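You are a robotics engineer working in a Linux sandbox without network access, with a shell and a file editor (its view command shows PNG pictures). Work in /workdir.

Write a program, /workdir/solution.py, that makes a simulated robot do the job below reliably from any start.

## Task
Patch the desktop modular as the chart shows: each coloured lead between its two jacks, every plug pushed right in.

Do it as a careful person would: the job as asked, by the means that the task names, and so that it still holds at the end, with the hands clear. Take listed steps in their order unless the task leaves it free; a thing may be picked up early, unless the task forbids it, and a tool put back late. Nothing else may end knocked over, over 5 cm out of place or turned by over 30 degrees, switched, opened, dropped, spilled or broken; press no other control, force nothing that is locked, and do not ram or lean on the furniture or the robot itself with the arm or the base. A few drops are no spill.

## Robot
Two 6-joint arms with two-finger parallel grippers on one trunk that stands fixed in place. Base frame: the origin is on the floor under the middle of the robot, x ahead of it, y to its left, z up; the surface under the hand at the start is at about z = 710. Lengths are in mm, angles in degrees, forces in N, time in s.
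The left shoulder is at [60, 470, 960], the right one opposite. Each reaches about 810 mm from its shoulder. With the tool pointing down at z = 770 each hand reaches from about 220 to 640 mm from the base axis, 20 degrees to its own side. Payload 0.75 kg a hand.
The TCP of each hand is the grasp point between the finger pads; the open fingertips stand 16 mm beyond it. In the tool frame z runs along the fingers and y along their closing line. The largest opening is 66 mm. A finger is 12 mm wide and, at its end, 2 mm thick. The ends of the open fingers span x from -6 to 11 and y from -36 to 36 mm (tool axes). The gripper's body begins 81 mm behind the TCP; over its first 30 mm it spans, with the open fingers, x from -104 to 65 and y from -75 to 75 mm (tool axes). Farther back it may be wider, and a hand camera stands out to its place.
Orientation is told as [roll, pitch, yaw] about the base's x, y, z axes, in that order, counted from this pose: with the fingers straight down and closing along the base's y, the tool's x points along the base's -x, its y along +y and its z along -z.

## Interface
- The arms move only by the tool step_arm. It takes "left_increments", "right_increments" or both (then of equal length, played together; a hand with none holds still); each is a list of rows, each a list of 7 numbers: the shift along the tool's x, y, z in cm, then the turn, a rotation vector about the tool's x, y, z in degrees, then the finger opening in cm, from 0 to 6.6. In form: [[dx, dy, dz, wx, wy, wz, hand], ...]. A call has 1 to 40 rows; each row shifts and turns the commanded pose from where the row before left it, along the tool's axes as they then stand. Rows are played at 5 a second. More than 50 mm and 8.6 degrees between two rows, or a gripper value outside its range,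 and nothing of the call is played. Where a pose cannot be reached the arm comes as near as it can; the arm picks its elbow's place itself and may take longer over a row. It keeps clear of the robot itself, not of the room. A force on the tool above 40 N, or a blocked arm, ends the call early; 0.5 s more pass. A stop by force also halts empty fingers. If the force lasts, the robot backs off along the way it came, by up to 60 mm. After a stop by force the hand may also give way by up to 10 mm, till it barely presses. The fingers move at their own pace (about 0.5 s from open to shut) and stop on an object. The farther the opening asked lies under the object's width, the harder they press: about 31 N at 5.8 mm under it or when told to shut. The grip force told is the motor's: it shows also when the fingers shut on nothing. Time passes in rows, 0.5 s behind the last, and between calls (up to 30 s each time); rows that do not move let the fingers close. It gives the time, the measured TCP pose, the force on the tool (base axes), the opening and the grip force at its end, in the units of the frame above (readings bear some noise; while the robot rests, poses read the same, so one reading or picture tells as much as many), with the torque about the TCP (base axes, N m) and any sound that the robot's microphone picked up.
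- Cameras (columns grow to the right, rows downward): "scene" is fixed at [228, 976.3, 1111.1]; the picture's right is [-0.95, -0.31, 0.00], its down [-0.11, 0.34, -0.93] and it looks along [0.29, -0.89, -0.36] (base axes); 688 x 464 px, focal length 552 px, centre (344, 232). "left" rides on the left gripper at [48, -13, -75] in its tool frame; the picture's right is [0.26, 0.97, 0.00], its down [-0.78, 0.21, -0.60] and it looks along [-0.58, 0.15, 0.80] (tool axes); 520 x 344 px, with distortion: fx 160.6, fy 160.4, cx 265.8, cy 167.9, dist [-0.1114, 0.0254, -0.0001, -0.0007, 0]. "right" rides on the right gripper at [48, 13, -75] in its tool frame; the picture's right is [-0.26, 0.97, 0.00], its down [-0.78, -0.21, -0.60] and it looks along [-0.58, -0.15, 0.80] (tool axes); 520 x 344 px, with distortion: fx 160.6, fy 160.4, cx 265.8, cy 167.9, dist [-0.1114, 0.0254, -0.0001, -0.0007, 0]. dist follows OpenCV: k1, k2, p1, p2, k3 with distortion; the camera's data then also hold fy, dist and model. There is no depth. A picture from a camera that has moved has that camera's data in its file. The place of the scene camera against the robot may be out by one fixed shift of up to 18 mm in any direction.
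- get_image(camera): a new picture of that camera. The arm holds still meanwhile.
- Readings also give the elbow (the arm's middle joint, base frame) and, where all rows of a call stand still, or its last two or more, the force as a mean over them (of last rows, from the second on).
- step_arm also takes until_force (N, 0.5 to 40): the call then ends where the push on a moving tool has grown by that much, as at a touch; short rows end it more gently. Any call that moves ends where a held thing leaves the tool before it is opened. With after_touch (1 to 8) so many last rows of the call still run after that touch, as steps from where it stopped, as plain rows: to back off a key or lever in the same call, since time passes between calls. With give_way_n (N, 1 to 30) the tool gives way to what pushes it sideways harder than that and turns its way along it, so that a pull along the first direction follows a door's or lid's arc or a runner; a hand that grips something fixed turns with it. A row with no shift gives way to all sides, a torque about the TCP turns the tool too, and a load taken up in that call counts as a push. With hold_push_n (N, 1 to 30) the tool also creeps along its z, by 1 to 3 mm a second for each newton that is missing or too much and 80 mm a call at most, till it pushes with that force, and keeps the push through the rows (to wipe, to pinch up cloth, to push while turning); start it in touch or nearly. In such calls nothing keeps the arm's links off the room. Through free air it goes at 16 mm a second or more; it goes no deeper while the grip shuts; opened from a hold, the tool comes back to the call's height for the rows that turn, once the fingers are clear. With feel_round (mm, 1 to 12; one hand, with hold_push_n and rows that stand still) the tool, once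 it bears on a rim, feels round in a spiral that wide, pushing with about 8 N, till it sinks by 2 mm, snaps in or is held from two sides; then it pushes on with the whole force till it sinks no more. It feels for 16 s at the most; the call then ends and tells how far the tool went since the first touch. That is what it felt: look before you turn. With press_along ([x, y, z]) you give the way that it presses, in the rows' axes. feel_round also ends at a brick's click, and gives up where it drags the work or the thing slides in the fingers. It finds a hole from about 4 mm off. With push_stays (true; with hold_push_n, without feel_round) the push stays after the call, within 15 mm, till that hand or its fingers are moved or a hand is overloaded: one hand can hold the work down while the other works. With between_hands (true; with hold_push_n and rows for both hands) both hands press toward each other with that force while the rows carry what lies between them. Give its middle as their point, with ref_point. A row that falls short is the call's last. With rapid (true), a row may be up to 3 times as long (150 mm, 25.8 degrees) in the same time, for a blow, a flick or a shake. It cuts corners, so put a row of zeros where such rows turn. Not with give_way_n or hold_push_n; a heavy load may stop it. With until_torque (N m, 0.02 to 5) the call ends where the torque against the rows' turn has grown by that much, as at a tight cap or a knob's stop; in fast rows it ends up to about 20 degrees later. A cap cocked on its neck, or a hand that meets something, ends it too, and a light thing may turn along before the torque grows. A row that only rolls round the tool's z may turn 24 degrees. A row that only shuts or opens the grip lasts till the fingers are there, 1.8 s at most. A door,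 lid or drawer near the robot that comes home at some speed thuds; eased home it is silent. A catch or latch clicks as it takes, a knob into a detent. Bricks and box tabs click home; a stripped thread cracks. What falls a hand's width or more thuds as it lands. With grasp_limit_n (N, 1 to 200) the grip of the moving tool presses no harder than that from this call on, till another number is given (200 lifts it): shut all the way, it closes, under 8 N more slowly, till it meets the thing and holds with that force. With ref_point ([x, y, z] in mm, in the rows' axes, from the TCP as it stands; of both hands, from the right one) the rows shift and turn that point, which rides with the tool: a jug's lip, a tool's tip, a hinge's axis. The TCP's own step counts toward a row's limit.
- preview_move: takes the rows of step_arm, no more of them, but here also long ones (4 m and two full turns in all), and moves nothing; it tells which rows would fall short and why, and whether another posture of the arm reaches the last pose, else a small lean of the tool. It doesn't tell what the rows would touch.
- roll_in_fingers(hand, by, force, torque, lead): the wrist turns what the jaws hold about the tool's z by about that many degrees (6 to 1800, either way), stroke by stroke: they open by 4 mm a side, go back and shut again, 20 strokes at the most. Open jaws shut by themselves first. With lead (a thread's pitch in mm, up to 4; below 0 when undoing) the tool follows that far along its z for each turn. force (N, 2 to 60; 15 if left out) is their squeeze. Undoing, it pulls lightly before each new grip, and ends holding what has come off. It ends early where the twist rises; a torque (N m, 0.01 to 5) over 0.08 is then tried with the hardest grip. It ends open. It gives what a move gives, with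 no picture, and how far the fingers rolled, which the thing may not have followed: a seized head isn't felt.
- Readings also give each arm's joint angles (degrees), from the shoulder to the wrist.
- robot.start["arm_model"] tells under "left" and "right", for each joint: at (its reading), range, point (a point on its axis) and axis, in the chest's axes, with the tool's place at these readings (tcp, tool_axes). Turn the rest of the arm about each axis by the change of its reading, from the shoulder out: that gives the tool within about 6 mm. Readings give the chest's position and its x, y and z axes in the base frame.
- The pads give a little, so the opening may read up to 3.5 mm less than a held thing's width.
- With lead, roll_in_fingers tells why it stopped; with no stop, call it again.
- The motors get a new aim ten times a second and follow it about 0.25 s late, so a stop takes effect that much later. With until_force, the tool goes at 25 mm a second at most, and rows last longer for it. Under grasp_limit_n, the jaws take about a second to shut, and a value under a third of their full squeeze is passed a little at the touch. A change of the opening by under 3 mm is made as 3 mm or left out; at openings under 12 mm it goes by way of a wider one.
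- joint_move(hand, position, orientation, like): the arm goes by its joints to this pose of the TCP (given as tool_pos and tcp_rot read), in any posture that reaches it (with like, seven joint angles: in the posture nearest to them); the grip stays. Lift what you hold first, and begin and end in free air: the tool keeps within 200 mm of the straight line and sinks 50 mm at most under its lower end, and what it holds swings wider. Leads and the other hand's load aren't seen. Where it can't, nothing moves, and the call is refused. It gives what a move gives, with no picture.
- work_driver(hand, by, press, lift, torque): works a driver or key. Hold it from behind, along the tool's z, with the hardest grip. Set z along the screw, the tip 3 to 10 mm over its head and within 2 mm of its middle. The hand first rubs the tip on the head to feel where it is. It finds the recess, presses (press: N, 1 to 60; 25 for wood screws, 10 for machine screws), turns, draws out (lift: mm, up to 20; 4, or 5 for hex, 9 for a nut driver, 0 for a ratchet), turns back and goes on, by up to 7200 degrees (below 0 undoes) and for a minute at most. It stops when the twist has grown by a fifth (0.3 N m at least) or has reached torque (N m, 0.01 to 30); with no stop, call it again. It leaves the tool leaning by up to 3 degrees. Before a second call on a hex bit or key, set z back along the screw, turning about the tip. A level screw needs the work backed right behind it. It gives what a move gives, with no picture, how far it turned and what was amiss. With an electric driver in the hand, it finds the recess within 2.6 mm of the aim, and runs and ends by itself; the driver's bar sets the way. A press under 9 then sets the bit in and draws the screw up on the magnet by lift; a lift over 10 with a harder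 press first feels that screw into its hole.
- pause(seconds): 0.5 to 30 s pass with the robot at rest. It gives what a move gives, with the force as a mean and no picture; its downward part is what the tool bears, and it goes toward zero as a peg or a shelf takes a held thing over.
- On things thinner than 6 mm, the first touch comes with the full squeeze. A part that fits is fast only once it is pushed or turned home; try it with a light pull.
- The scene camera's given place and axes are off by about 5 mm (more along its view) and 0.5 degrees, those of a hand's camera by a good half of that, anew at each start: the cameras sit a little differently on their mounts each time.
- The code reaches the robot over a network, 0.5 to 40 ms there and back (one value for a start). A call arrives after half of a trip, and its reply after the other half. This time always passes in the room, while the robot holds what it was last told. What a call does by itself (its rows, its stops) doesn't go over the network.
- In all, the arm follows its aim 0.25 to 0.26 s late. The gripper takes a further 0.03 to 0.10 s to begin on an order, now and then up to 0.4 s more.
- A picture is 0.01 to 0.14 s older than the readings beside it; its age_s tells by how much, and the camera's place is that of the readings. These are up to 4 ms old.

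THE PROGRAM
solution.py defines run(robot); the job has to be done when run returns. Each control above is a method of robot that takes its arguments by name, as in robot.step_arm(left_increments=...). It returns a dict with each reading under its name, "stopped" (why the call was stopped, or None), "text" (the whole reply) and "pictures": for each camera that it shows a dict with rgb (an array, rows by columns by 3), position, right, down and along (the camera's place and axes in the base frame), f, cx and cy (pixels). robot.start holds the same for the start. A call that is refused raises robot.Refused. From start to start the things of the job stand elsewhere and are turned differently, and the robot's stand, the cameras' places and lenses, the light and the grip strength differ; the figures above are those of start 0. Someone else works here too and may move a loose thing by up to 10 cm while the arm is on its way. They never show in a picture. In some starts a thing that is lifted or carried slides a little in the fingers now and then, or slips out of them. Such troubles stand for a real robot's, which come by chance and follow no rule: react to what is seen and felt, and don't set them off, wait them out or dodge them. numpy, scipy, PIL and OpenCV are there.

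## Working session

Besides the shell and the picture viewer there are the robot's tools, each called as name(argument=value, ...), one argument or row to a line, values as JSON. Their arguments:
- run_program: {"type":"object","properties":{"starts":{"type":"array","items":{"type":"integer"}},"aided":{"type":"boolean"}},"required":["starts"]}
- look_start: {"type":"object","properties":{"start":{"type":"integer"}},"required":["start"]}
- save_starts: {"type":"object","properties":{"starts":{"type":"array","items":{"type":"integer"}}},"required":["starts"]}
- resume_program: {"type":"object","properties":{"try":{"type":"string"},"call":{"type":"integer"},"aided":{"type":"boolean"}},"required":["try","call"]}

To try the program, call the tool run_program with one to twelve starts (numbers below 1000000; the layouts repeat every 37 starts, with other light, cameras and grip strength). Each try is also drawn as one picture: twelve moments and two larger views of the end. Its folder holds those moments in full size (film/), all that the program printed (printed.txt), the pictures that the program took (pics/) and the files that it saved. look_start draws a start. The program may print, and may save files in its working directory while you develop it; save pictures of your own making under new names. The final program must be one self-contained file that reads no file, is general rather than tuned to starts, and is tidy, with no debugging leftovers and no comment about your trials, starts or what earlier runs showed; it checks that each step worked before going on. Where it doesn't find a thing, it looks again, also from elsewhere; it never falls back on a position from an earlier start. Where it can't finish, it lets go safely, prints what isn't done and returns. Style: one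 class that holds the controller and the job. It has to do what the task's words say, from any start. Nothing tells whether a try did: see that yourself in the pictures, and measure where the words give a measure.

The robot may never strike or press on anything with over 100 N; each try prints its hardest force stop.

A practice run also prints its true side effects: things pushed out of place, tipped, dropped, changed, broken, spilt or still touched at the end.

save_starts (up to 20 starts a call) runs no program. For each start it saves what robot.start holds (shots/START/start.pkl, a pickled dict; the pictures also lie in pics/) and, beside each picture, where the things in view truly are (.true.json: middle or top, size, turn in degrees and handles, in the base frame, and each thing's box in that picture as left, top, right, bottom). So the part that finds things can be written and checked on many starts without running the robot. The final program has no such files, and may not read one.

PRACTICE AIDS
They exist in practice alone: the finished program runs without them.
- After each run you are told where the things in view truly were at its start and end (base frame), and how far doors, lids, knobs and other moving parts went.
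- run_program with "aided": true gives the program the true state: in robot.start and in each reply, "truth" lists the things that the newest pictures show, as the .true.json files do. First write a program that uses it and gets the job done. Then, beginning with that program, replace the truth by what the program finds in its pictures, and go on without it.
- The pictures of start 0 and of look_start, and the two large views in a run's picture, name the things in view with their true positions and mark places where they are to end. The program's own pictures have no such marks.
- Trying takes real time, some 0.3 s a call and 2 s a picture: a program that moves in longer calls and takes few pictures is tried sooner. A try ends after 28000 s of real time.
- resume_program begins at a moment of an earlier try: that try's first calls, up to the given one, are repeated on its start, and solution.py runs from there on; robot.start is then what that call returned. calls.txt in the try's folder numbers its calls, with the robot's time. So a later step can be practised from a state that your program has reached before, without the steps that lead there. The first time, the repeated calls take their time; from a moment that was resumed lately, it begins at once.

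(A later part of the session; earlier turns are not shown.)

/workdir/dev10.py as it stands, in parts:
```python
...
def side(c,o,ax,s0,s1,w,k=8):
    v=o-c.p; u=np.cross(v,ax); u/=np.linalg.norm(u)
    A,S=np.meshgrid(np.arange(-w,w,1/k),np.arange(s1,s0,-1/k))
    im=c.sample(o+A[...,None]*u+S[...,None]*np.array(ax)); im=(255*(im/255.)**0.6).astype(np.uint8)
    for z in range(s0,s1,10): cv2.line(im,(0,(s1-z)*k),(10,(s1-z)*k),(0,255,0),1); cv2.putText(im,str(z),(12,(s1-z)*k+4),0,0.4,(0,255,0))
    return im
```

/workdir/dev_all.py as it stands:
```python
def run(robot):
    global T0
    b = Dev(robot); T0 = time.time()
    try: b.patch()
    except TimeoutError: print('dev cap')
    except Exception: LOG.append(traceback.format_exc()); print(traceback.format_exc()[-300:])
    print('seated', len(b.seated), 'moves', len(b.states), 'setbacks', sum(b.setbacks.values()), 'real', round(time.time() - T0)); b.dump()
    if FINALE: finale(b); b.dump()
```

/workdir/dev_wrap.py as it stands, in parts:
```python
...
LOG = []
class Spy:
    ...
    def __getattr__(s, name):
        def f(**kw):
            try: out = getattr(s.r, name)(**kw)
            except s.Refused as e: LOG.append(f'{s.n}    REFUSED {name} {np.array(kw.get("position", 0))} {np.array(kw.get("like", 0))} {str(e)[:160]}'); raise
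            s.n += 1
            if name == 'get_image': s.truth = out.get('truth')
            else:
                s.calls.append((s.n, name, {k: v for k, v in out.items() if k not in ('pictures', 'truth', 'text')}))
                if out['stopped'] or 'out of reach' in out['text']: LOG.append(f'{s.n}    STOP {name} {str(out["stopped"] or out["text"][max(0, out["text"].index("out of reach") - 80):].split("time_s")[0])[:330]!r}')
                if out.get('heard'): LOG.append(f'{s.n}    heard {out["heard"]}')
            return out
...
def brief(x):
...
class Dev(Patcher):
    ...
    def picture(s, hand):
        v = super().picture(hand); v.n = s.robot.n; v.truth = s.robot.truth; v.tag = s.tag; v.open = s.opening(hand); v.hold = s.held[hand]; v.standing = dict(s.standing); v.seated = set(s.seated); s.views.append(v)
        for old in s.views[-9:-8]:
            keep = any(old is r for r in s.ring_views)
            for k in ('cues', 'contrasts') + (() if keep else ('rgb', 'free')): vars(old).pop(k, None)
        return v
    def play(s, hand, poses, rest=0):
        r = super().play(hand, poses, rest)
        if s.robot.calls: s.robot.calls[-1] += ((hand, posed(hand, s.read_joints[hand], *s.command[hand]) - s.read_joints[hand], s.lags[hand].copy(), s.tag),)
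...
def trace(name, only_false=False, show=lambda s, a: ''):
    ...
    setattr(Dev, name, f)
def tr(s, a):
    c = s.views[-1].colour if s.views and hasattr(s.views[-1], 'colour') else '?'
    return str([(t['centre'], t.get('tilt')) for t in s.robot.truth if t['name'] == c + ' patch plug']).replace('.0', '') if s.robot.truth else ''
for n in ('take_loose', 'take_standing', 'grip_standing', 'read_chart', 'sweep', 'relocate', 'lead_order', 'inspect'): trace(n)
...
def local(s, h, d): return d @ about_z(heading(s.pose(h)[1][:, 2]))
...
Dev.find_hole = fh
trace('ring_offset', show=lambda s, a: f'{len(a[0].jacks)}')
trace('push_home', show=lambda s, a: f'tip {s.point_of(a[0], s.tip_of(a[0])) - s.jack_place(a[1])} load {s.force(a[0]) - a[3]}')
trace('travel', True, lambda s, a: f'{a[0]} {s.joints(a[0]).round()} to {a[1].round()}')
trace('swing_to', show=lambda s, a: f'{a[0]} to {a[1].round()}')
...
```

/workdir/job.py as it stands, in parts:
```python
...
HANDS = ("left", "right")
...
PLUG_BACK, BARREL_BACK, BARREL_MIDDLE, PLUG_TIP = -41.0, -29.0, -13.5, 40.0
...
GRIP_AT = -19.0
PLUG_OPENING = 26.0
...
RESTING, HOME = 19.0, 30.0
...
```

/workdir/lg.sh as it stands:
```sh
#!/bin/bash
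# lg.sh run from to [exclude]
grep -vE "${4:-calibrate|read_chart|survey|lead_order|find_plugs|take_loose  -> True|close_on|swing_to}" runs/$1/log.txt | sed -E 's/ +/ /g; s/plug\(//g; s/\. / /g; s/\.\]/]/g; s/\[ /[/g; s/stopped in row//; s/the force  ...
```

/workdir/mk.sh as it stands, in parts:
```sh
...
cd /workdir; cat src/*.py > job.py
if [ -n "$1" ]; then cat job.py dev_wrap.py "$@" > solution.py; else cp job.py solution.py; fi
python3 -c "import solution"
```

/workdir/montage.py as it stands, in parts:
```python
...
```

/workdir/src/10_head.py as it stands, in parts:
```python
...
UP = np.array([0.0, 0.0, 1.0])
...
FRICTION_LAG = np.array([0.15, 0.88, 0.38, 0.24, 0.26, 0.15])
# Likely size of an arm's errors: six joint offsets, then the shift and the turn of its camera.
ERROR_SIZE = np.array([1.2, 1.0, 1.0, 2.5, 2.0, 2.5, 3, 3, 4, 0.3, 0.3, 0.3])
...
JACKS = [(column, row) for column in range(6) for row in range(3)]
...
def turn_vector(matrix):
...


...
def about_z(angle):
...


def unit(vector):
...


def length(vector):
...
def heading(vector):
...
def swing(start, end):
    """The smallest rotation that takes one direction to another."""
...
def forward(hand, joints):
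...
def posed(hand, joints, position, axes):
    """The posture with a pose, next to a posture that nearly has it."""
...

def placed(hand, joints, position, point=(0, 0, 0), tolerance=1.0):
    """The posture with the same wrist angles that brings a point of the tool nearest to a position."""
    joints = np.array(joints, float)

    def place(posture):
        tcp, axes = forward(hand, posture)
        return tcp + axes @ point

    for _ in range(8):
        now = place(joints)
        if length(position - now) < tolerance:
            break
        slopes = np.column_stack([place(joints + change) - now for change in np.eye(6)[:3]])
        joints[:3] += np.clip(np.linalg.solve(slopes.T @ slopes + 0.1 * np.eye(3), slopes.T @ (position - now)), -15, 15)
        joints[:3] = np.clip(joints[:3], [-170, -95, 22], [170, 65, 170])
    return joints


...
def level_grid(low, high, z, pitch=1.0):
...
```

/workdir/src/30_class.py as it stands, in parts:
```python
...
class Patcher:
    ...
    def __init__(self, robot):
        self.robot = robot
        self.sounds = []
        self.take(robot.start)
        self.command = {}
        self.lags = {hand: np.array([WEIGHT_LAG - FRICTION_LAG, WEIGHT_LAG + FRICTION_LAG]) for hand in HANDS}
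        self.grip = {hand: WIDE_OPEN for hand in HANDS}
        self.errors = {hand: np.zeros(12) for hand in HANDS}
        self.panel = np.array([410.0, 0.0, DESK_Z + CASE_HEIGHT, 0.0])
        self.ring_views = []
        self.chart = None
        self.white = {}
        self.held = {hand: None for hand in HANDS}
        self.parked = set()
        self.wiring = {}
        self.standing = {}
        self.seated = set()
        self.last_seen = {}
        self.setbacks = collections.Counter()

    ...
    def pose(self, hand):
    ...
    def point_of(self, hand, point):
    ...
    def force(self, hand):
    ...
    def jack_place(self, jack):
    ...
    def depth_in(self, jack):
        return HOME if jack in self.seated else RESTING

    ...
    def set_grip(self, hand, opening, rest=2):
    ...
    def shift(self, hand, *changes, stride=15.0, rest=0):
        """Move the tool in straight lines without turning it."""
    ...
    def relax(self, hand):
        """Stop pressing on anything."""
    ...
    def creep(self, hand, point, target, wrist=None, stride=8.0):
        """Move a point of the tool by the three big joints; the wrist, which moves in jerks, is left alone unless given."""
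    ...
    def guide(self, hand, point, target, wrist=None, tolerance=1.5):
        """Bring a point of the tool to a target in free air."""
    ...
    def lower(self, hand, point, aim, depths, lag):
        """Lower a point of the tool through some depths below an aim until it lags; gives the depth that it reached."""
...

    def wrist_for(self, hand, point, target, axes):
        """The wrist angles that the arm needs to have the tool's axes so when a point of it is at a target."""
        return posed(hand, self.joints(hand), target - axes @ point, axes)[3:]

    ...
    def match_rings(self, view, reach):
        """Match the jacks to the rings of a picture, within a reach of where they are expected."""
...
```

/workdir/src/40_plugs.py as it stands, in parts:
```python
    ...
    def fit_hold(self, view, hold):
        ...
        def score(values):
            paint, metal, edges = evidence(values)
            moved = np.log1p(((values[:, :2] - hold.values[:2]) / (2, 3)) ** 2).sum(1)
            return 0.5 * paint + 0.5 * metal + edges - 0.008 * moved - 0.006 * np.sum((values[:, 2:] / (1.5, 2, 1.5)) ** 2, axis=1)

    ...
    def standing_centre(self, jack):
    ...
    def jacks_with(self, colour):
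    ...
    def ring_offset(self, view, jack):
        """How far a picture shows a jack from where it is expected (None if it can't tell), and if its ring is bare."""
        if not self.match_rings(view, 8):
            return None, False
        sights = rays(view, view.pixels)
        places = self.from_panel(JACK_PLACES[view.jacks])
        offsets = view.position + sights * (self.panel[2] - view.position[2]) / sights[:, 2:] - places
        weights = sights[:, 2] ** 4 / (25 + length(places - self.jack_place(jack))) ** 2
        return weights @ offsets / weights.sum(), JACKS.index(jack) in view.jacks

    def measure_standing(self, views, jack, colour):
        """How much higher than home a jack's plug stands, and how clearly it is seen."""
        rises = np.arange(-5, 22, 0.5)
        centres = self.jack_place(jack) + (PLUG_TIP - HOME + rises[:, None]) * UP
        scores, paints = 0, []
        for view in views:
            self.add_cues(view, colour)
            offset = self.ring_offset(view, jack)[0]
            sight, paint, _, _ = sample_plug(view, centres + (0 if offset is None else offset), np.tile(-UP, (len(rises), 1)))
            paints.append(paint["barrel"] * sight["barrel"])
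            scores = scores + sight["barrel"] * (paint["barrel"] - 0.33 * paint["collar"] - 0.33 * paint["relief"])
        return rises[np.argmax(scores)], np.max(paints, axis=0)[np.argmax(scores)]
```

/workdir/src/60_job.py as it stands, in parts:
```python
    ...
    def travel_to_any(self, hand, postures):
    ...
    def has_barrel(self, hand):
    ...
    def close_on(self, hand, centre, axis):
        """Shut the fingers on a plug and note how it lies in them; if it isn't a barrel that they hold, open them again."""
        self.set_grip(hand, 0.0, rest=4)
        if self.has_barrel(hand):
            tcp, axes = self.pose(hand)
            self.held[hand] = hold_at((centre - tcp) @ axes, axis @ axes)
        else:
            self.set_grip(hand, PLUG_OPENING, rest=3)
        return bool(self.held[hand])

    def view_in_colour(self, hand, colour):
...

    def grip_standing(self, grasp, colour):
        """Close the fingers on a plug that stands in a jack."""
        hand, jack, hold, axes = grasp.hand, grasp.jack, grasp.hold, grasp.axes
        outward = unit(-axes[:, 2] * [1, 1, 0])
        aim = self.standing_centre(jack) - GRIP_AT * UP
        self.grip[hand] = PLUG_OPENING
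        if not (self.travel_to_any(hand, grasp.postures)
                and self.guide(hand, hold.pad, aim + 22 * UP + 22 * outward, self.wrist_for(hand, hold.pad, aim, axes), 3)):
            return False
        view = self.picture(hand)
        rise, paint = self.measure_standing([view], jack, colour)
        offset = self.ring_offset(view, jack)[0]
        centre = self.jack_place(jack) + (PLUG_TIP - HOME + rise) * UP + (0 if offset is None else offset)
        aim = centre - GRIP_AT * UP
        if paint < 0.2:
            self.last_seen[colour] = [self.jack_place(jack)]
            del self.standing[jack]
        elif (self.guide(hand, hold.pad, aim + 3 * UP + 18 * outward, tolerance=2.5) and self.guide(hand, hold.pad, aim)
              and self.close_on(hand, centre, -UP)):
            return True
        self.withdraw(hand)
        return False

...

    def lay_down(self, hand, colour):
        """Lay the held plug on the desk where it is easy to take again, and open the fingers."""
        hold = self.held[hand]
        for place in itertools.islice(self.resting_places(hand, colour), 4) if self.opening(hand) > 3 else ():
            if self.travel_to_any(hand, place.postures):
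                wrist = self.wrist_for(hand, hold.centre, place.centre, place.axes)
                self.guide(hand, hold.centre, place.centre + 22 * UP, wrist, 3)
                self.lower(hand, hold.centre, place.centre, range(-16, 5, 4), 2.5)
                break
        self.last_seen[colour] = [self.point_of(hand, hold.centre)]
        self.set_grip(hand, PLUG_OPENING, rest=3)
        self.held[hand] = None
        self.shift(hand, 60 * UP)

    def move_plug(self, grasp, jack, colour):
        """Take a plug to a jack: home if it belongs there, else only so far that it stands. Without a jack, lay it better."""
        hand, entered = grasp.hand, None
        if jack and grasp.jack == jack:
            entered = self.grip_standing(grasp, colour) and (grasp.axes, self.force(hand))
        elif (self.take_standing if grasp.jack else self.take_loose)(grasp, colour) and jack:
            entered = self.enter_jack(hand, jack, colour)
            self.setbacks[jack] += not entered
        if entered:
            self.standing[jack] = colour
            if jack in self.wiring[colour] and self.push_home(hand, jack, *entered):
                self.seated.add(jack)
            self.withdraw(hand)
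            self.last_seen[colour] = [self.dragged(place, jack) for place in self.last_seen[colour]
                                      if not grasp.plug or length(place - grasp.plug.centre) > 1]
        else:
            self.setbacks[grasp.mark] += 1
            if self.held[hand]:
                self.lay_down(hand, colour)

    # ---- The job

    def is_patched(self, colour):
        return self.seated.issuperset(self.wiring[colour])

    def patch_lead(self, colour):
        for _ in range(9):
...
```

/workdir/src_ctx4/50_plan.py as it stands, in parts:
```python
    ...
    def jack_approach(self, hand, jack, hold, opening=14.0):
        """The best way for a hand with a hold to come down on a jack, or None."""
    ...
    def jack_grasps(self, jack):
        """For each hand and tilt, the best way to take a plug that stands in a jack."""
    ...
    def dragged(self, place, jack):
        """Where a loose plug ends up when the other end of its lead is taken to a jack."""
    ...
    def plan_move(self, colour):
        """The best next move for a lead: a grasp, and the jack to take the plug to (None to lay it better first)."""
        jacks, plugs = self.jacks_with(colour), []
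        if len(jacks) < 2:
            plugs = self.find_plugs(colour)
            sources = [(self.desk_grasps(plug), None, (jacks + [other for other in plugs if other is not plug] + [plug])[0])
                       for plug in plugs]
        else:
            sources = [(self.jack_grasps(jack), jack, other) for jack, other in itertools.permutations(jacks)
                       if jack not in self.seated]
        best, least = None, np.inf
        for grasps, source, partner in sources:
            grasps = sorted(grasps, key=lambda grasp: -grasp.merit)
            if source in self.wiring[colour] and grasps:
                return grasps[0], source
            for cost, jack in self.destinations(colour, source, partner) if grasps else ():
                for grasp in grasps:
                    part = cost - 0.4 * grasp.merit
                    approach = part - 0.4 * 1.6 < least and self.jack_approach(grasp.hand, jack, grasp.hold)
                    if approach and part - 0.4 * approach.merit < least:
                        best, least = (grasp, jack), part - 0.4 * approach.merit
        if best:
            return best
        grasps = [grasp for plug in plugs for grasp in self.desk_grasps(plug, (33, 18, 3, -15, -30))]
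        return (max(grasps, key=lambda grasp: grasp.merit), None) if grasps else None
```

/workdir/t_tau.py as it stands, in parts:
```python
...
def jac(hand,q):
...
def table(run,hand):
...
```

```bash
cd /workdir && W=170 ./lg.sh 025_start18 30 190 'calibrate|find_plugs|close_on'
```

```text
33 L [0.3 -1.8 -2.1] F [-9.7 5.2 9.1] -> 2.10
36 C([46.3 -0.2 -1.6 0.4 1.1] p 0.86 m 0.81 e 0.82) open 12.5 [([580, 271, 778], 90), ([582, 232, 716], 90)]
36 take_loose
36 ==== GW (0, 1) t 55
39 ring 2 -> ([0.4 -0 0 ], False)
41 L [3.7 -0.8 1.3] F [-5.4 8.1 11.3] -> -1.29
45 L [2.5 0.8 -6.9] F [-4.4 7.7 7.5] -> 6.90
45 enter_jack (0, 1) q [56 30 114 -79 35 124] -> (R, [-0.4 -1.5 2.4])
46 heard snap
46 GW+1 3.8s tip [6.4 0.1 -30.9] dq [0.6 4.4 1.1 -12.1 1.1 13.6] F [-7.6 6.2 27.4] open 12.0 TXT ''
47 truth [([412.0, 159.0, 754.0], 1), ([592.0, 212.0, 717.0], 90)]
48 STOP step_arm ' 11 (left hand): FORCE 40 N 
48 GW-1 2.6s tip [-17.9 3.3 -27.3] dq [0.9 -3.1 1.6 8.7 -2.4 -8.8] F [-4.6 2.7 4.9] open 11.8 TXT ''
49 heard pop
49 GW-1 2.9s tip [-16.6 1.2 35 ] dq [0.1 -9.3 -0.8 13.9 2.7 -17.4] F [4.9 -6.7 -5.5] open 11.8 TXT ''
50 swing_to left to [58 22 116 -69 37 112]
53 C([46 -1.9 -1.4 0.7 -0.3] p 0.87 m 0.87 e 0.79) open 11.8 [([574, 273, 778], 89), ([607, 202, 718], 86)]
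53 ==== P (1, 0) t 125
56 ring 0 -> (None, False)
61 L [2.5 -0.5 1.6] F [-6.4 10 8.6] -> -1.63
66 L [2.2 -1.8 1.3] F [-6.1 9.9 8.7] -> -1.34
71 L [1.3 -0.2 1.5] F [-7.6 9.3 11.9] -> -1.52
74 L [1.5 -1.1 1.6] F [-7.6 9.9 12 ] -> -1.64
77 L [0.2 -2.1 1.6] F [-7.6 10.4 12.3] -> -1.64
83 L [0.4 -2.9 1.4] F [-7.2 9.3 12.1] -> -1.44
89 L [0.7 -0.4 1.6] F [-6.3 9.8 11.3] -> -1.65
95 L [0.2 -1.6 1.3] F [-6.7 9.9 8.8] -> -1.34
97 enter_jack (1, 0) q [57 30 94 -58 43 98] -> None
99 C([47.6 -0.5 -1.4 0.8 -0.3] p 0.88 m 0.80 e 0.82) open 11.8 [([580, 267, 780], 87), ([615, 180, 717], 90)]
99 ==== G (0, 2) t 248
104 ring 0 -> (None, False)
106 L [2.7 -2.5 0.8] F [-7 9.5 13.7] -> -0.79
109 L [2.6 -3 0.9] F [-6.8 9.5 12.9] -> -0.89
113 L [3.7 -4.1 0.9] F [-6.1 8.5 11.1] -> -0.89
118 L [3.4 -2.5 0.9] F [-6.9 9.9 14.8] -> -0.89
124 L [4 -1.2 0.7] F [-6.3 9.1 13.4] -> -0.70
130 L [3.2 -3.5 0.7] F [-4.5 7.7 10.6] -> -0.71
133 L [2.7 -2.9 0.8] F [-6.7 8.9 12.1] -> -0.79
139 L [1.8 -2.5 0.7] F [-7.1 8.9 13.3] -> -0.69
141 enter_jack (0, 2) q [62 16 118 -65 41 113] -> None
143 C([42.4 -1.1 -1.2 0.7 -0.3] p 0.87 m 0.94 e 0.82) open 11.8 [([578, 271, 777], 92), ([610, 181, 717], 90)]
143 ==== W (0, 0) t 357
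147 ring 0 -> (None, False)
150 L [1.9 -0 1.5] F [-5.8 7.4 11.7] -> -1.55
153 L [1.4 -2.7 1.6] F [-7.4 7.6 12.2] -> -1.64
156 L [1.9 -2.2 1.6] F [-6.6 7.4 11.5] -> -1.64
160 L [1.8 -2.9 1.7] F [-7.4 7.8 11.4] -> -1.74
164 L [2 -2.1 1.6] F [-6.4 7.8 12.6] -> -1.65
168 L [2.8 -2.1 1.9] F [-7.4 7 11.4] -> -1.85
174 L [1 -2.1 1.6] F [-7.3 6.7 12.7] -> -1.55
177 L [2.2 -1.6 1.6] F [-8.1 7.9 13.3] -> -1.63
179 enter_jack (0, 0) q [53 24 109 -73 38 111] -> None
181 C([41.4 -1.4 -1.4 0.6 -0.5] p 0.87 m 0.95 e 0.84) open 11.8 [([576, 273, 776], 93), ([614, 181, 717], 90)]
181 ==== GW (1, 1) t 445
184 ring 0 -> (None, False)
188 L [1.9 -1.9 1.8] F [-6.4 9.6 13.4] -> -1.80
```

```bash
cd /workdir && cat t_hov.py t_hold2.py; cat dl.py
```

```text
import sys
from dl import *
b,V=load(sys.argv[1]); H=[v for v in V if v.tag=='enter_jack'][int(sys.argv[2]):int(sys.argv[3])]
ims=[]
for v in H:
    px(v); S=5; h=v.hold; tcp,ax=v.tool; c=tcp+ax@h.centre; a=ax@h.axis
    tip=project(v,c+40*a); x0,y0=int(tip[0])-30,int(tip[1])-28
    im=(255*(v.rgb[...,::-1]/255)**0.6).astype(np.uint8)[y0:y0+76,x0:x0+64]; im=cv2.resize(im,None,fx=S,fy=S,interpolation=cv2.INTER_CUBIC)
    P=lambda p:tuple(np.round((p-[x0,y0]+0.5)*S-0.5).astype(int))
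    for p in on_plugs(v,c[None],a[None],(INSIDE+OUTSIDE)/2)[0]: cv2.circle(im,P(p),1,(0,0,255),-1)
    for p in project(v,b.from_panel(JACK_PLACES)): cv2.circle(im,P(p),2,(0,255,0),-1)
    ims.append(im)
cv2.imwrite('v.png',montage(ims,4,1,[v.n for v in H]))
import sys,glob
from dl import *
def cases():
    for run in ['022_start5']+sys.argv[1:]:
        try: b,V=load(run)
        except Exception as e: print(run,'skip',repr(e)[:60]); continue
        for v in V:
            if v.tag=='check_hold' and getattr(v,'hold',None) is not None: yield run,b,v
if __name__=='__main__':
  for run,b,v in cases():
    px(v); b.add_cues(v,v.colour); 
    if not hasattr(v.hold,'pad'): continue
    h=b.fit_hold(v,v.hold); tcp,ax=v.tool; c=tcp+ax@h.centre; a=ax@h.axis
    T=[t for t in tplugs(v) if t['name'].startswith(v.colour)]
    t=min(T,key=lambda t:length(c-t['centre'])) if T else None
    print(run,v.n,v.hand[0],'prior %.1f'%v.hold.values[0],h.values,'p %.2f m %.2f e %.2f'%(h.paint,h.metal,h.edges),'tilt %.1f'%np.degrees(np.arccos(-a[2])),t and t['tilt'],t and c-t['centre'],'tip y %.1f'%(h.centre+40*h.axis)[1])
import pickle,cv2,numpy as np,glob,sys
from job import *
from montage import montage
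np.set_printoptions(suppress=True,linewidth=200,precision=2)
def load(run,final=True):
    run=glob.glob(f'runs/{run}*')[0] if not run.startswith('runs') else run
    L=pickle.load(open(run+'/log.pkl','rb')); b=Patcher.__new__(Patcher); b.panel=L['panel']; b.errors=L['errors']; b.chart=L['chart']; b.plugged={}; b.calls=L['calls']; b.log=L; b.white=L.get('white',{}); b.standing={}; b.seated=set()
    V=[]
    F=sorted([f for f in glob.glob(run+'/pics/*.png') if 'scene' not in f and not f.split('/')[-1].startswith('000')],key=lambda f:int(f.split('/')[-1].split('_')[0])); F=F[len(F)-len(L['views']):]
    for d,f in zip(L['views'],F):
        v=SimpleNamespace(**d); v.file=f; V.append(v); assert v.hand in f
        if final: b.place_camera(v,b.errors[v.hand])
    return b,V
def px(v):
    im=cv2.imread(v.file); v.rgb=im[...,::-1].astype(np.float32); v.free=Patcher.free_of_fingers(v,v.open); return v
def show(v,gamma=0.8):
    im=(255*(px(v).rgb[...,::-1]/255)**gamma).astype(np.uint8).copy()
    cs,_=cv2.findContours((v.free<0.5).astype(np.uint8),cv2.RETR_LIST,cv2.CHAIN_APPROX_NONE); cv2.drawContours(im,cs,-1,(255,0,255),1); return im
def tplugs(v): return [t for t in (v.truth or []) if t['name'].endswith('plug')]
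def scatter(x,y,c=None,w=270,h=190,yl=None,title=''):
    im=np.full((h,w,3),255,np.uint8); x=np.array(x,float); y=np.array(y,float); yl=yl or (y.min()-1e-6,y.max()+1e-6)
    X=lambda a:int(8+(a-x.min())/(np.ptp(x)+1e-9)*(w-16)); Y=lambda a:int(h-8-(a-yl[0])/(yl[1]-yl[0])*(h-16))
    cv2.line(im,(0,Y(0)),(w,Y(0)),(200,200,200)); cv2.line(im,(X(0),0),(X(0),h),(200,200,200)); cv2.rectangle(im,(0,0),(w-1,h-1),(0,0,0))
    for i in range(len(x)): cv2.circle(im,(X(x[i]),Y(y[i])),2,(0,0,220) if c is not None and c[i]>0 else (220,0,0),-1)
    cv2.putText(im,f'{title} x {x.min():.2f}..{x.max():.2f} y {yl[0]:.1f}..{yl[1]:.1f}',(3,12),0,0.38,(0,0,0),1,cv2.LINE_AA); return im
```

```bash
cd /workdir && python3 t_hov.py 025_start18 0 8
```

```text
(no output)
```

View /workdir/v.png

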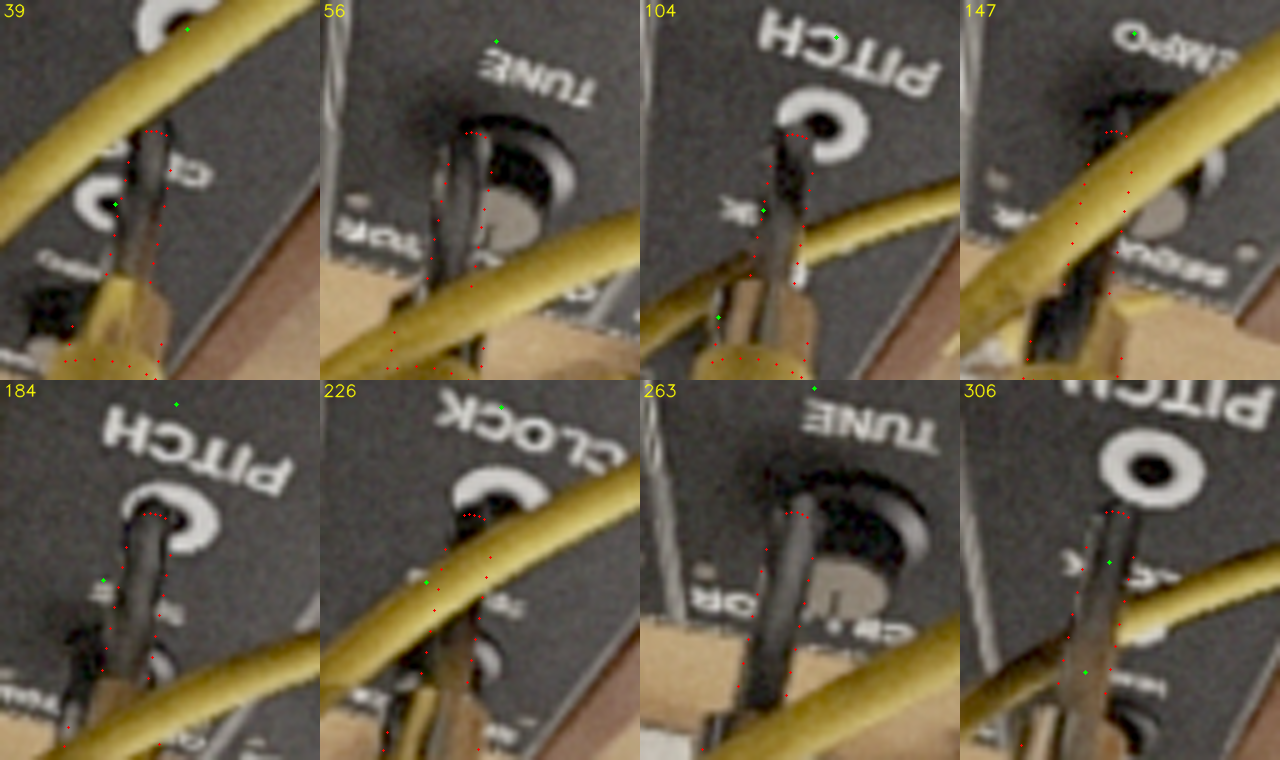

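```bash
cd /workdir
cat > t_k4.py <<'EOF'
from t_tau import *
np.set_printoptions(precision=2)
G=[]
for st in (3,5,17,18,27,1):
  for hand in HANDS:
    T=table(f'024_start{st}',hand); grp=[]
    for n,t,raw,q,tau,pos,c in T:
        ok=len(c)>3 and c[3][0]==hand and not c[2]['stopped'] and abs(q[4])>20 and c[3][3] in('push_home',)
        if ok and (not grp or np.abs(q-grp[0][0]).max()<8): grp.append((q,c[3][1],np.concatenate([c[2][hand+'_ft_force'],c[2][hand+'_ft_torque']]),jac(hand,q),pos,c[2].get('heard'),n,st))
        else:
            if len(grp)>5: G.append(grp)
            grp=[]
for g in G:
    lag=np.array([d[1] for d in g]); Fz=np.array([d[2][2] for d in g]); z=np.array([d[4][2] for d in g]); Jz=g[0][3][2]
    sl=[np.polyfit(Fz,lag[:,j],1)[0] for j in range(6)]
    snap=any(d[5] for d in g)
    print(g[0][7],g[0][6],'q45',g[0][0][3:5].round(),'Jz',Jz[1:5],'slope*10',10*np.array(sl[1:]),'F %.0f..%.0f dz %.0f'%(Fz.min(),Fz.max(),z[0]-z[-1]),'snap' if snap else '')
    if snap: print('     ',' '.join(f'{z[i]-z[-2]:.1f}:{Fz[i]:.0f}' for i in range(len(g))))
EOF
python3 t_k4.py
```

```text
3 85 q45 [-79.  37.] Jz [-0.49 -0.27 -0.07  0.07] slope*10 [ 1.01  0.68  1.01 -0.51  0.02] F 17..36 dz 1 
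3 250 q45 [107. -44.] Jz [-0.61 -0.33 -0.11 -0.05] slope*10 [ 1.5   0.01  1.7  -0.11 -1.55] F 7..18 dz 16 snap
      15.1:7 14.8:9 14.0:10 12.1:10 11.3:10 10.8:14 10.8:13 10.2:14 9.9:14 9.4:15 6.1:15 4.5:15 1.9:14 0.0:13 -0.8:18
3 130 q45 [-76.  33.] Jz [-0.5  -0.28 -0.07  0.06] slope*10 [ 1.15  0.51  0.9  -0.2   0.19] F 17..37 dz 1 
5 113 q45 [110. -37.] Jz [-0.54 -0.3  -0.08 -0.05] slope*10 [ 0.92 -0.05  1.32  0.26 -0.01] F 13..22 dz 13 snap
      12.9:13 12.8:15 12.4:18 12.4:20 11.8:18 11.0:21 10.8:20 10.8:22 4.3:15 2.5:16 0.0:16 -0.4:21
5 197 q45 [-82.  46.] Jz [-0.61 -0.33 -0.11  0.07] slope*10 [ 1.29  0.03  0.43  0.27 -0.02] F 9..16 dz 13 snap
      12.7:9 12.7:12 11.2:10 11.1:13 10.8:13 10.8:14 8.4:12 4.5:12 1.5:11 0.0:12 -0.1:16
5 236 q45 [-89.  29.] Jz [-0.49 -0.28 -0.06  0.08] slope*10 [ 0.83  0.31  0.42 -0.36  1.01] F 19..31 dz 16 snap
      16.3:21 16.3:21 16.1:21 16.1:22 16.1:24 16.0:26 16.0:28 15.9:30 15.9:31 15.6:31 6.9:19 5.2:20 2.8:21 0.0:24 -0.2:27
5 382 q45 [-80.  35.] Jz [-0.49 -0.27 -0.07  0.07] slope*10 [ 0.83  0.35  0.29 -0.41  0.7 ] F 20..34 dz 21 snap
      20.1:20 20.1:21 20.0:22 20.0:23 20.0:22 19.9:27 19.9:27 19.7:29 18.5:29 18.4:34 18.3:34 8.3:20 6.2:22 4.0:22 2.3:21 0.0:24 -1.1:27
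17 173 q45 [-68.  43.] Jz [-0.59 -0.32 -0.1   0.04] slope*10 [ 1.31  0.38  0.94 -0.11  0.56] F 12..27 dz -0 
17 214 q45 [99. 72.] Jz [-0.49 -0.21  0.1   0.17] slope*10 [ 0.86  0.2  -0.12 -1.14 -1.1 ] F 15..30 dz 14 snap
      13.7:15 13.7:16 13.5:22 13.4:19 13.4:20 13.4:23 13.4:25 13.4:28 13.2:30 0.0:18 0.0:23
17 236 q45 [110. -51.] Jz [-0.59 -0.31 -0.12 -0.06] slope*10 [1.53 0.69 1.16 0.08 0.09] F -1..22 dz 10 
17 273 q45 [110. -51.] Jz [-0.59 -0.31 -0.12 -0.06] slope*10 [0.75 0.53 0.54 1.14 0.66] F 9..32 dz 1 
17 303 q45 [110. -51.] Jz [-0.59 -0.31 -0.12 -0.06] slope*10 [ 1.22  0.41  1.18  0.35 -0.27] F -0..18 dz 8 snap
      7.5:0 7.5:-0 7.5:1 7.5:2 7.3:2 7.3:7 7.3:7 7.2:7 7.2:12 7.2:11 7.2:13 7.1:16 6.5:16 6.1:16 4.0:16 3.5:14 0.0:14 -0.5:18
17 352 q45 [-84.  28.] Jz [-0.49 -0.27 -0.06  0.06] slope*10 [ 0.06 -0.54 -0.33 -0.35  1.  ] F 12..21 dz 13 snap
      11.7:18 11.6:20 11.5:19 10.7:21 8.6:17 5.1:12 2.7:14 0.0:13 -1.7:18
18 81 q45 [-85.  37.] Jz [-0.46 -0.25 -0.07  0.09] slope*10 [ 0.39 -0.04 -0.11 -0.44  1.05] F 14..27 dz 13 snap
      12.9:20 12.8:19 12.8:19 12.7:21 12.6:24 12.5:22 12.4:27 5.2:15 3.3:15 0.0:14 -0.2:25
27 295 q45 [103. -76.] Jz [-0.46 -0.18 -0.12 -0.14] slope*10 [0.87 0.06 0.91 0.62 0.08] F 10..37 dz 8 
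27 339 q45 [ -9. -51.] Jz [-0.5  -0.27  0.01 -0.18] slope*10 [1.08 0.44 0.02 1.01 0.51] F 16..35 dz 1 
27 361 q45 [ 60. -42.] Jz [-0.48 -0.25 -0.05 -0.15] slope*10 [0.89 0.27 0.49 0.84 0.01] F 12..36 dz 3 
27 385 q45 [ 61. -42.] Jz [-0.48 -0.25 -0.05 -0.15] slope*10 [0.66 0.23 0.15 0.99 0.06] F 13..32 dz 1 
27 405 q45 [ 61. -42.] Jz [-0.48 -0.25 -0.05 -0.15] slope*10 [ 0.92  0.23  0.76  1.03 -0.18] F 12..35 dz 3 
1 82 q45 [-76.  33.] Jz [-0.5  -0.28 -0.07  0.06] slope*10 [ 1.11  0.44  1.04 -0.2  -0.18] F 20..36 dz 1 
1 141 q45 [-61.  41.] Jz [-0.51 -0.27 -0.08  0.04] slope*10 [-0.23  0.64 -1.43 -1.57  1.75] F 12..21 dz 13 snap
      12.1:19 12.0:18 10.7:18 10.0:21 5.0:13 3.4:12 0.0:12 -1.3:16
1 158 q45 [-113.   36.] Jz [-0.5  -0.27 -0.06  0.13] slope*10 [ 0.91  0.28  0.43 -0.83  0.09] F 10..34 dz 0 
1 182 q45 [-114.   37.] Jz [-0.5  -0.27 -0.06  0.14] slope*10 [ 0.91  0.36  0.4  -0.71  0.13] F 8..33 dz 2 
1 206 q45 [-114.   36.] Jz [-0.5  -0.27 -0.05  0.14] slope*10 [ 0.87  0.24 -0.37 -0.85  0.55] F 10..32 dz 1 
1 227 q45 [-113.   37.] Jz [-0.5  -0.27 -0.06  0.13] slope*10 [ 0.89  0.42  0.31 -0.67  0.07] F 9..35 dz 2 
1 252 q45 [-114.   37.] Jz [-0.5  -0.27 -0.05  0.14] slope*10 [ 0.83  0.44  0.4  -0.65  0.06] F 10..34 dz 1 
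1 275 q45 [-114.   37.] Jz [-0.5  -0.27 -0.05  0.14] slope*10 [ 0.89  0.32  0.24 -0.71  0.14] F 12..31 dz 1 
```

```bash
cd /workdir && cp -r src src_ctx5 && python3 - <<'EOF'
import re
def sub(f, a, b):
    s=open(f).read(); assert s.count(a)==1,(f,a,s.count(a)); open(f,'w').write(s.replace(a,b))
sub('src/10_head.py','''# Likely size of an arm's errors''','''# The motors act like springs, in N m for each degree that a joint lags.
STIFFNESS = np.array([1.0, 4.8, 4.2, 1.3, 1.9, 1.0])
# Likely size of an arm's errors''')
sub('src/10_head.py','''def placed(hand, joints, position, point=(0, 0, 0), tolerance=1.0):
    """The posture with the same wrist angles that brings a point of the tool nearest to a position."""
    joints = np.array(joints, float)

    def place(posture):
        tcp, axes = forward(hand, posture)
        return tcp + axes @ point

    for _ in range(8):
        now = place(joints)
        if length(position - now) < tolerance:
            break
        slopes = np.column_stack([place(joints + change) - now for change in np.eye(6)[:3]])
''','''def tool_point(hand, joints, point):
    tcp, axes = forward(hand, joints)
    return tcp + axes @ point


def sag_per_newton(hand, joints, point):
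    """How far each motor's aim has to lead for a point of the tool to press down with 1 N."""
    drops = [tool_point(hand, joints - change, point)[2] - tool_point(hand, joints + change, point)[2] for change in np.eye(6) / 2]
    return np.degrees(drops) / 1000 / STIFFNESS


def placed(hand, joints, position, point=(0, 0, 0), tolerance=1.0):
    """The posture with the same wrist angles that brings a point of the tool nearest to a position."""
    joints = np.array(joints, float)
    for _ in range(8):
        now = tool_point(hand, joints, point)
        if length(position - now) < tolerance:
            break
        slopes = np.column_stack([tool_point(hand, joints + change, point) - now for change in np.eye(6)[:3]])
''')
sub('src/30_class.py','''        tcp, axes = self.pose(hand)
        return tcp + axes @ point
''','''        return tool_point(hand, self.joints(hand), point)
''')
sub('src/30_class.py','''    def wrist_for(self''','''    def bear(self, hand, point, goal, push, way):
        """Aim at a nearby posture, down (way 1) or up (-1), and press straight down with a force there.

        A deeper aim alone would also press outward. Gives the force that the shoulder's lag then shows.
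        """
        lags, sag = self.lags[hand], sag_per_newton(hand, goal, point)
        sense = np.clip((goal - self.joints(hand)) / 0.1, -1, 1)
        sense[1] = way
        aim = goal - self.errors[hand][:6] + lags.mean(0) + sense * (lags[1] - lags[0]) / 2 + push * sag
        if not self.play(hand, [forward(hand, aim)]):
            return way * np.inf
        return push + (goal - self.joints(hand))[1] / sag[1]

    def wrist_for(self''')
s=open('src/60_job.py').read()
a=s.index('    def grip_standing'); b=s.index('    def lay_down')
s=s[:a]+'''    def sight_jack(self, view, jack):
        """Where a picture shows the mouth of a jack."""
        offset = self.ring_offset(view, jack)
        return self.jack_place(jack) + (0 if offset is None else offset)

    def grip_standing(self, grasp, colour):
        """Close the fingers on a plug that stands in a jack. Gives the place of the jack's mouth, or None."""
        hand, jack, hold, axes = grasp.hand, grasp.jack, grasp.hold, grasp.axes
        outward = unit(-axes[:, 2] * [1, 1, 0])
        aim = self.standing_centre(jack) - GRIP_AT * UP
        self.grip[hand] = PLUG_OPENING
        if not (self.travel_to_any(hand, grasp.postures)
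                and self.guide(hand, hold.pad, aim + 22 * UP + 22 * outward, self.wrist_for(hand, hold.pad, aim, axes), 3)):
            return None
        view = self.picture(hand)
        if self.check_standing(view, jack):
            mouth = self.sight_jack(view, jack)
            centre = mouth + (PLUG_TIP - self.depths[jack]) * UP
            aim = centre - GRIP_AT * UP
            if (self.guide(hand, hold.pad, aim + 3 * UP + 18 * outward, tolerance=2.5) and self.guide(hand, hold.pad, aim)
                    and self.close_on(hand, centre, -UP)):
                return mouth
        self.withdraw(hand)
        return None

    def check_standing(self, view, jack):
        """Note how deep a picture shows the plug in a jack. One that is missed twice running is no longer there."""
        colour = self.standing[jack]
        rise, paint = self.measure_standing([view], jack, colour)
        self.missed[jack] = self.missed[jack] + 1 if paint < 0.3 else 0
        if not self.missed[jack]:
            self.depths[jack] = HOME - rise
        elif self.missed[jack] > 1:
            self.last_seen[colour] = [self.jack_place(jack)]
            self.forget(jack)
        return paint >= 0.3

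    def forget(self, jack):
        del self.standing[jack]
        self.seated.discard(jack)
        self.missed[jack] = 0

    def withdraw(self, hand):
        """Let go of a plug in a jack and back away from it; gives a picture of it."""
        self.relax(hand)
        self.set_grip(hand, PLUG_OPENING)
        self.held[hand] = None
        self.shift(hand, -33 * self.pose(hand)[1][:, 2] + 5 * UP, stride=12)
        view = self.picture(hand)
        self.shift(hand, 45 * UP)
        return view

    def slide(self, hand, mouth, depth, limit):
        """Move the held plug along its jack to a depth or until it snaps home, with a limited force.

        The pads are kept on the jack's axis, or the plug would cant and jam. Gives the depth reached.
        """
        hold, axes = self.held[hand], self.pose(hand)[1]
        along = (hold.pad - hold.centre) @ hold.axis
        pad = hold.centre + along * hold.axis
        axes = swing(axes @ (hold.axis * [1, 0, 1]), -UP) @ axes

        def sunk():
            return mouth[2] - self.point_of(hand, pad)[2] + PLUG_TIP - along

        self.sounds = []
        way, push, advance = np.sign(depth - sunk()), 0.0, 3.0
        for _ in range(22):
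            before = sunk()
            if way * (depth - before) < 0 or abs(push) > limit or self.heard_snap():
                break
            step, more = (3.0, 1.0) if advance > 1.2 else (1.0, 2.5)
            axes = axes @ about_z(turn_vector(axes.T @ self.pose(hand)[1])[2])
            target = mouth + (PLUG_TIP - along - before - way * step) * UP
            goal = posed(hand, self.joints(hand), target - axes @ pad, axes)
            push = self.bear(hand, pad, goal, push + way * more, way)
            advance = way * (sunk() - before)
        return sunk()

    def heard_snap(self):
        return any("snap" in sound for sound in self.sounds)

    def work_along(self, hand, mouth, depth, limit):
        """Slide the held plug; where it jams, ease off and try with the pads a little to either side."""
        ahead = unit(self.pose(hand)[1][:, 2] * [1, 1, 0])
        way = np.sign(depth - (mouth - self.point_of(hand, self.tip_of(hand)))[2])
        for offset in (0, -2.2 * ahead, 2.2 * ahead):
            if way * (self.slide(hand, mouth + offset, depth, limit) - depth) >= 0 or self.heard_snap():
                return True
            self.relax(hand)
        return False

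    def take_standing(self, grasp, colour):
        """Draw a plug out of the jack in which it rests."""
        mouth = self.grip_standing(grasp, colour)
        if mouth is None:
            return False
        if not self.work_along(grasp.hand, mouth, 3, 16):
            self.withdraw(grasp.hand)
            return False
        self.forget(grasp.jack)
        self.shift(grasp.hand, 55 * UP, stride=10)
        return self.has_barrel(grasp.hand)

    def tip_of(self, hand):
        return self.held[hand].centre + PLUG_TIP * self.held[hand].axis

    def enter_jack(self, hand, jack, colour):
        """Bring the held plug's tip into a jack. Gives the place of the jack's mouth, or None."""
        approach = self.jack_approach(hand, jack, self.held[hand])
        if not (approach and self.travel_to_any(hand, approach.postures) and self.has_barrel(hand)):
            return None
        tip, place = self.tip_of(hand), self.jack_place(jack)
        if self.guide(hand, tip, place + 22 * UP, self.wrist_for(hand, tip, place - 3 * UP, approach.axes), 2.5):
            mouth = self.sight_jack(self.view_in_colour(hand, colour), jack)
            if self.find_hole(hand, mouth):
                return mouth
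        self.setbacks[approach.mark] += 1
        self.shift(hand, 55 * UP)
        return None

    def find_hole(self, hand, mouth):
        """Touch the panel near a jack's mouth, each time where the hole is then most likely, until the held plug goes in."""
        tip = self.tip_of(hand)
        offsets = level_grid((-10, -6), (10.1, 6.1), 0, 0.5).reshape(-1, 3)
        odds = sum(share * np.exp(-0.5 * length(offsets[:, :2] / spread) ** 2) / np.prod(spread)
                   for share, spread in ((0.75, (1.7, 1.1)), (0.25, (5.0, 2.5))))
        ahead = unit(self.pose(hand)[1][:, 2] * [1, 1, 0])
        spots = mouth + offsets @ about_z(heading(ahead)).T

        def catch(distance):
            return 0.9 * np.exp(-(distance / 1.8) ** 4)

        catches = catch(length(spots[:, None] - spots))
        levels = [mouth[2]]
        for _ in range(12):
            spot = np.array([*spots[np.argmax(catches @ odds), :2], np.median(levels)])
            if not (self.has_barrel(hand) and self.guide(hand, tip, spot + 4.5 * UP, tolerance=1.2)):
                break
            if self.lower(hand, tip, spot, (6,), 0) > 3 and self.slide(hand, mouth, 15, 9) > mouth[2] - spot[2] + 7:
                return True
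            touch = self.point_of(hand, tip)
            levels.append(np.clip(touch[2], mouth[2] - 8, mouth[2] + 10))
            odds = odds * (1 - catch(length((spots - touch)[:, :2])))
            self.creep(hand, tip, np.array([*touch[:2], max(spot[2], touch[2]) + 8]), stride=5)
        return False

'''+s[b:]
a=s.index('    def move_plug'); b=s.index('    # ---- The job')
s=s[:a]+'''    def move_plug(self, grasp, jack, colour):
        """Take a plug to a jack: home if it belongs there, else only so far that it stands. Without a jack, lay it better."""
        hand, mouth = grasp.hand, None
        if jack and grasp.jack == jack:
            mouth = self.grip_standing(grasp, colour)
        elif (self.take_standing if grasp.jack else self.take_loose)(grasp, colour) and jack:
            mouth = self.enter_jack(hand, jack, colour)
            self.setbacks[jack] += mouth is None
        if mouth is None:
            self.setbacks[grasp.mark] += 1
            if self.held[hand]:
                self.lay_down(hand, colour)
            return
        self.standing[jack], self.depths[jack] = colour, RESTING
        if jack not in self.wiring[colour]:
            self.slide(hand, mouth, RESTING - 2, 8)
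        elif self.work_along(hand, mouth, HOME + 9, 26) and self.heard_snap():
            self.seated.add(jack)
            self.depths[jack] = HOME
        else:
            self.setbacks[grasp.mark] += 1
        self.last_seen[colour] = [self.dragged(place, jack) for place in self.last_seen[colour]
                                  if not grasp.plug or length(place - grasp.plug.centre) > 1]
        self.check_standing(self.withdraw(hand), jack)

'''+s[b:]
open('src/60_job.py','w').write(s)
sub('src/30_class.py','''        self.seated = set()
''','''        self.depths = {}
        self.missed = collections.Counter()
        self.seated = set()
''')
sub('src/30_class.py','''        return HOME if jack in self.seated else RESTING''','''        return HOME if jack in self.seated else self.depths[jack]''')
sub('src/40_plugs.py','''        """How far a picture shows a jack from where it is expected (None if it can't tell), and if its ring is bare."""
        if not self.match_rings(view, 8):
            return None, False''','''        """How far a picture shows a jack from where it is expected; None if it can't tell."""
        if not self.match_rings(view, 8):
            return None''')
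sub('src/40_plugs.py','''weights.sum(), JACKS.index(jack) in view.jacks''','''weights.sum()''')
sub('src/40_plugs.py','''            offset = self.ring_offset(view, jack)[0]
''','''            offset = self.ring_offset(view, jack)
''')
sub('src/40_plugs.py','np.arange(-5, 22, 0.5)','np.arange(-5, 26, 0.5)')
sub('src/40_plugs.py','(values[:, 2:] / (1.5, 2, 1.5))','(values[:, 2:] / (1.5, 1.2, 0.8))')
sub('src/50_plan.py','''        jacks, plugs = self.jacks_with(colour), []
''','''        jacks, plugs = self.jacks_with(colour), []
        for jack in set(jacks).intersection(self.wiring[colour]) - self.seated:
            grasps = list(self.jack_grasps(jack))
            if grasps:
                return max(grasps, key=lambda grasp: grasp.merit), jack
''')
sub('src/50_plan.py','''                       if jack not in self.seated]''','''                       if jack not in self.wiring[colour]]''')
sub('src/50_plan.py','''            if source in self.wiring[colour] and grasps:
                return grasps[0], source
''','')
# dev wrapper
sub('dev_wrap.py','''out["text"][max(0, out["text"].index("out of reach") - 80):].split("time_s")[0])[:330]''','''out["text"][out["text"].index("out of reach"):].split(chr(10))[0])[:200]''')
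sub('dev_wrap.py','''trace('push_home', show=lambda s, a: f'tip {s.point_of(a[0], s.tip_of(a[0])) - s.jack_place(a[1])} load {s.force(a[0]) - a[3]}')
''','''_bear, _slide = Dev.bear, Dev.slide
def bear(s, hand, point, goal, push, way):
    r = _bear(s, hand, point, goal, push, way); d = local(s, hand, s.point_of(hand, point) - s.mouth)
    s.steps.append(f'{s.mouth[2] - s.point_of(hand, s.tip_of(hand))[2]:.0f}:{r:.0f}N({d[0]:.1f},{d[1]:.1f})'); return r
def slide(s, hand, mouth, depth, limit):
    s.mouth, s.steps, old, s.tag = mouth, [], s.tag, 'slide'; r = _slide(s, hand, mouth, depth, limit); s.tag = old
    LOG.append(f'{s.robot.n}  slide {depth:.0f} ' + ' '.join(s.steps)); return r
Dev.bear, Dev.slide = bear, slide
''')
sub('dev_wrap.py','''trace('ring_offset', show''','''trace('sight_jack', show=lambda s, a: f'{len(a[0].jacks)} off {brief(s.ring_offset(a[0], a[1]))} #')
trace('ring_offset_', show''')
sub('dev_wrap.py','''def tr(s, a):
    c = s.views''','''def tr(s, a):
    if a and isinstance(a[0], list) and s.robot.truth: return str(a[1]) + str([(t['centre'][2], t.get('tilt')) for t in s.robot.truth if t['name'].endswith('plug') and length((s.jack_place(a[1]) - t['centre'])[:2]) < 20]).replace('.0', '')
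    c = s.views''')
EOF
sed -i 's/ -> True\/\/;/ -> True\/\/; s\/# ->.*\/\/; s\/measure_standing\/M\/; s\/sight_jack\/ring\/;/' lg.sh
./mk.sh dev_cfg.py dev_all.py && cat dev_cfg.py
```

```text
LIMIT = 840; FINALE = False
```

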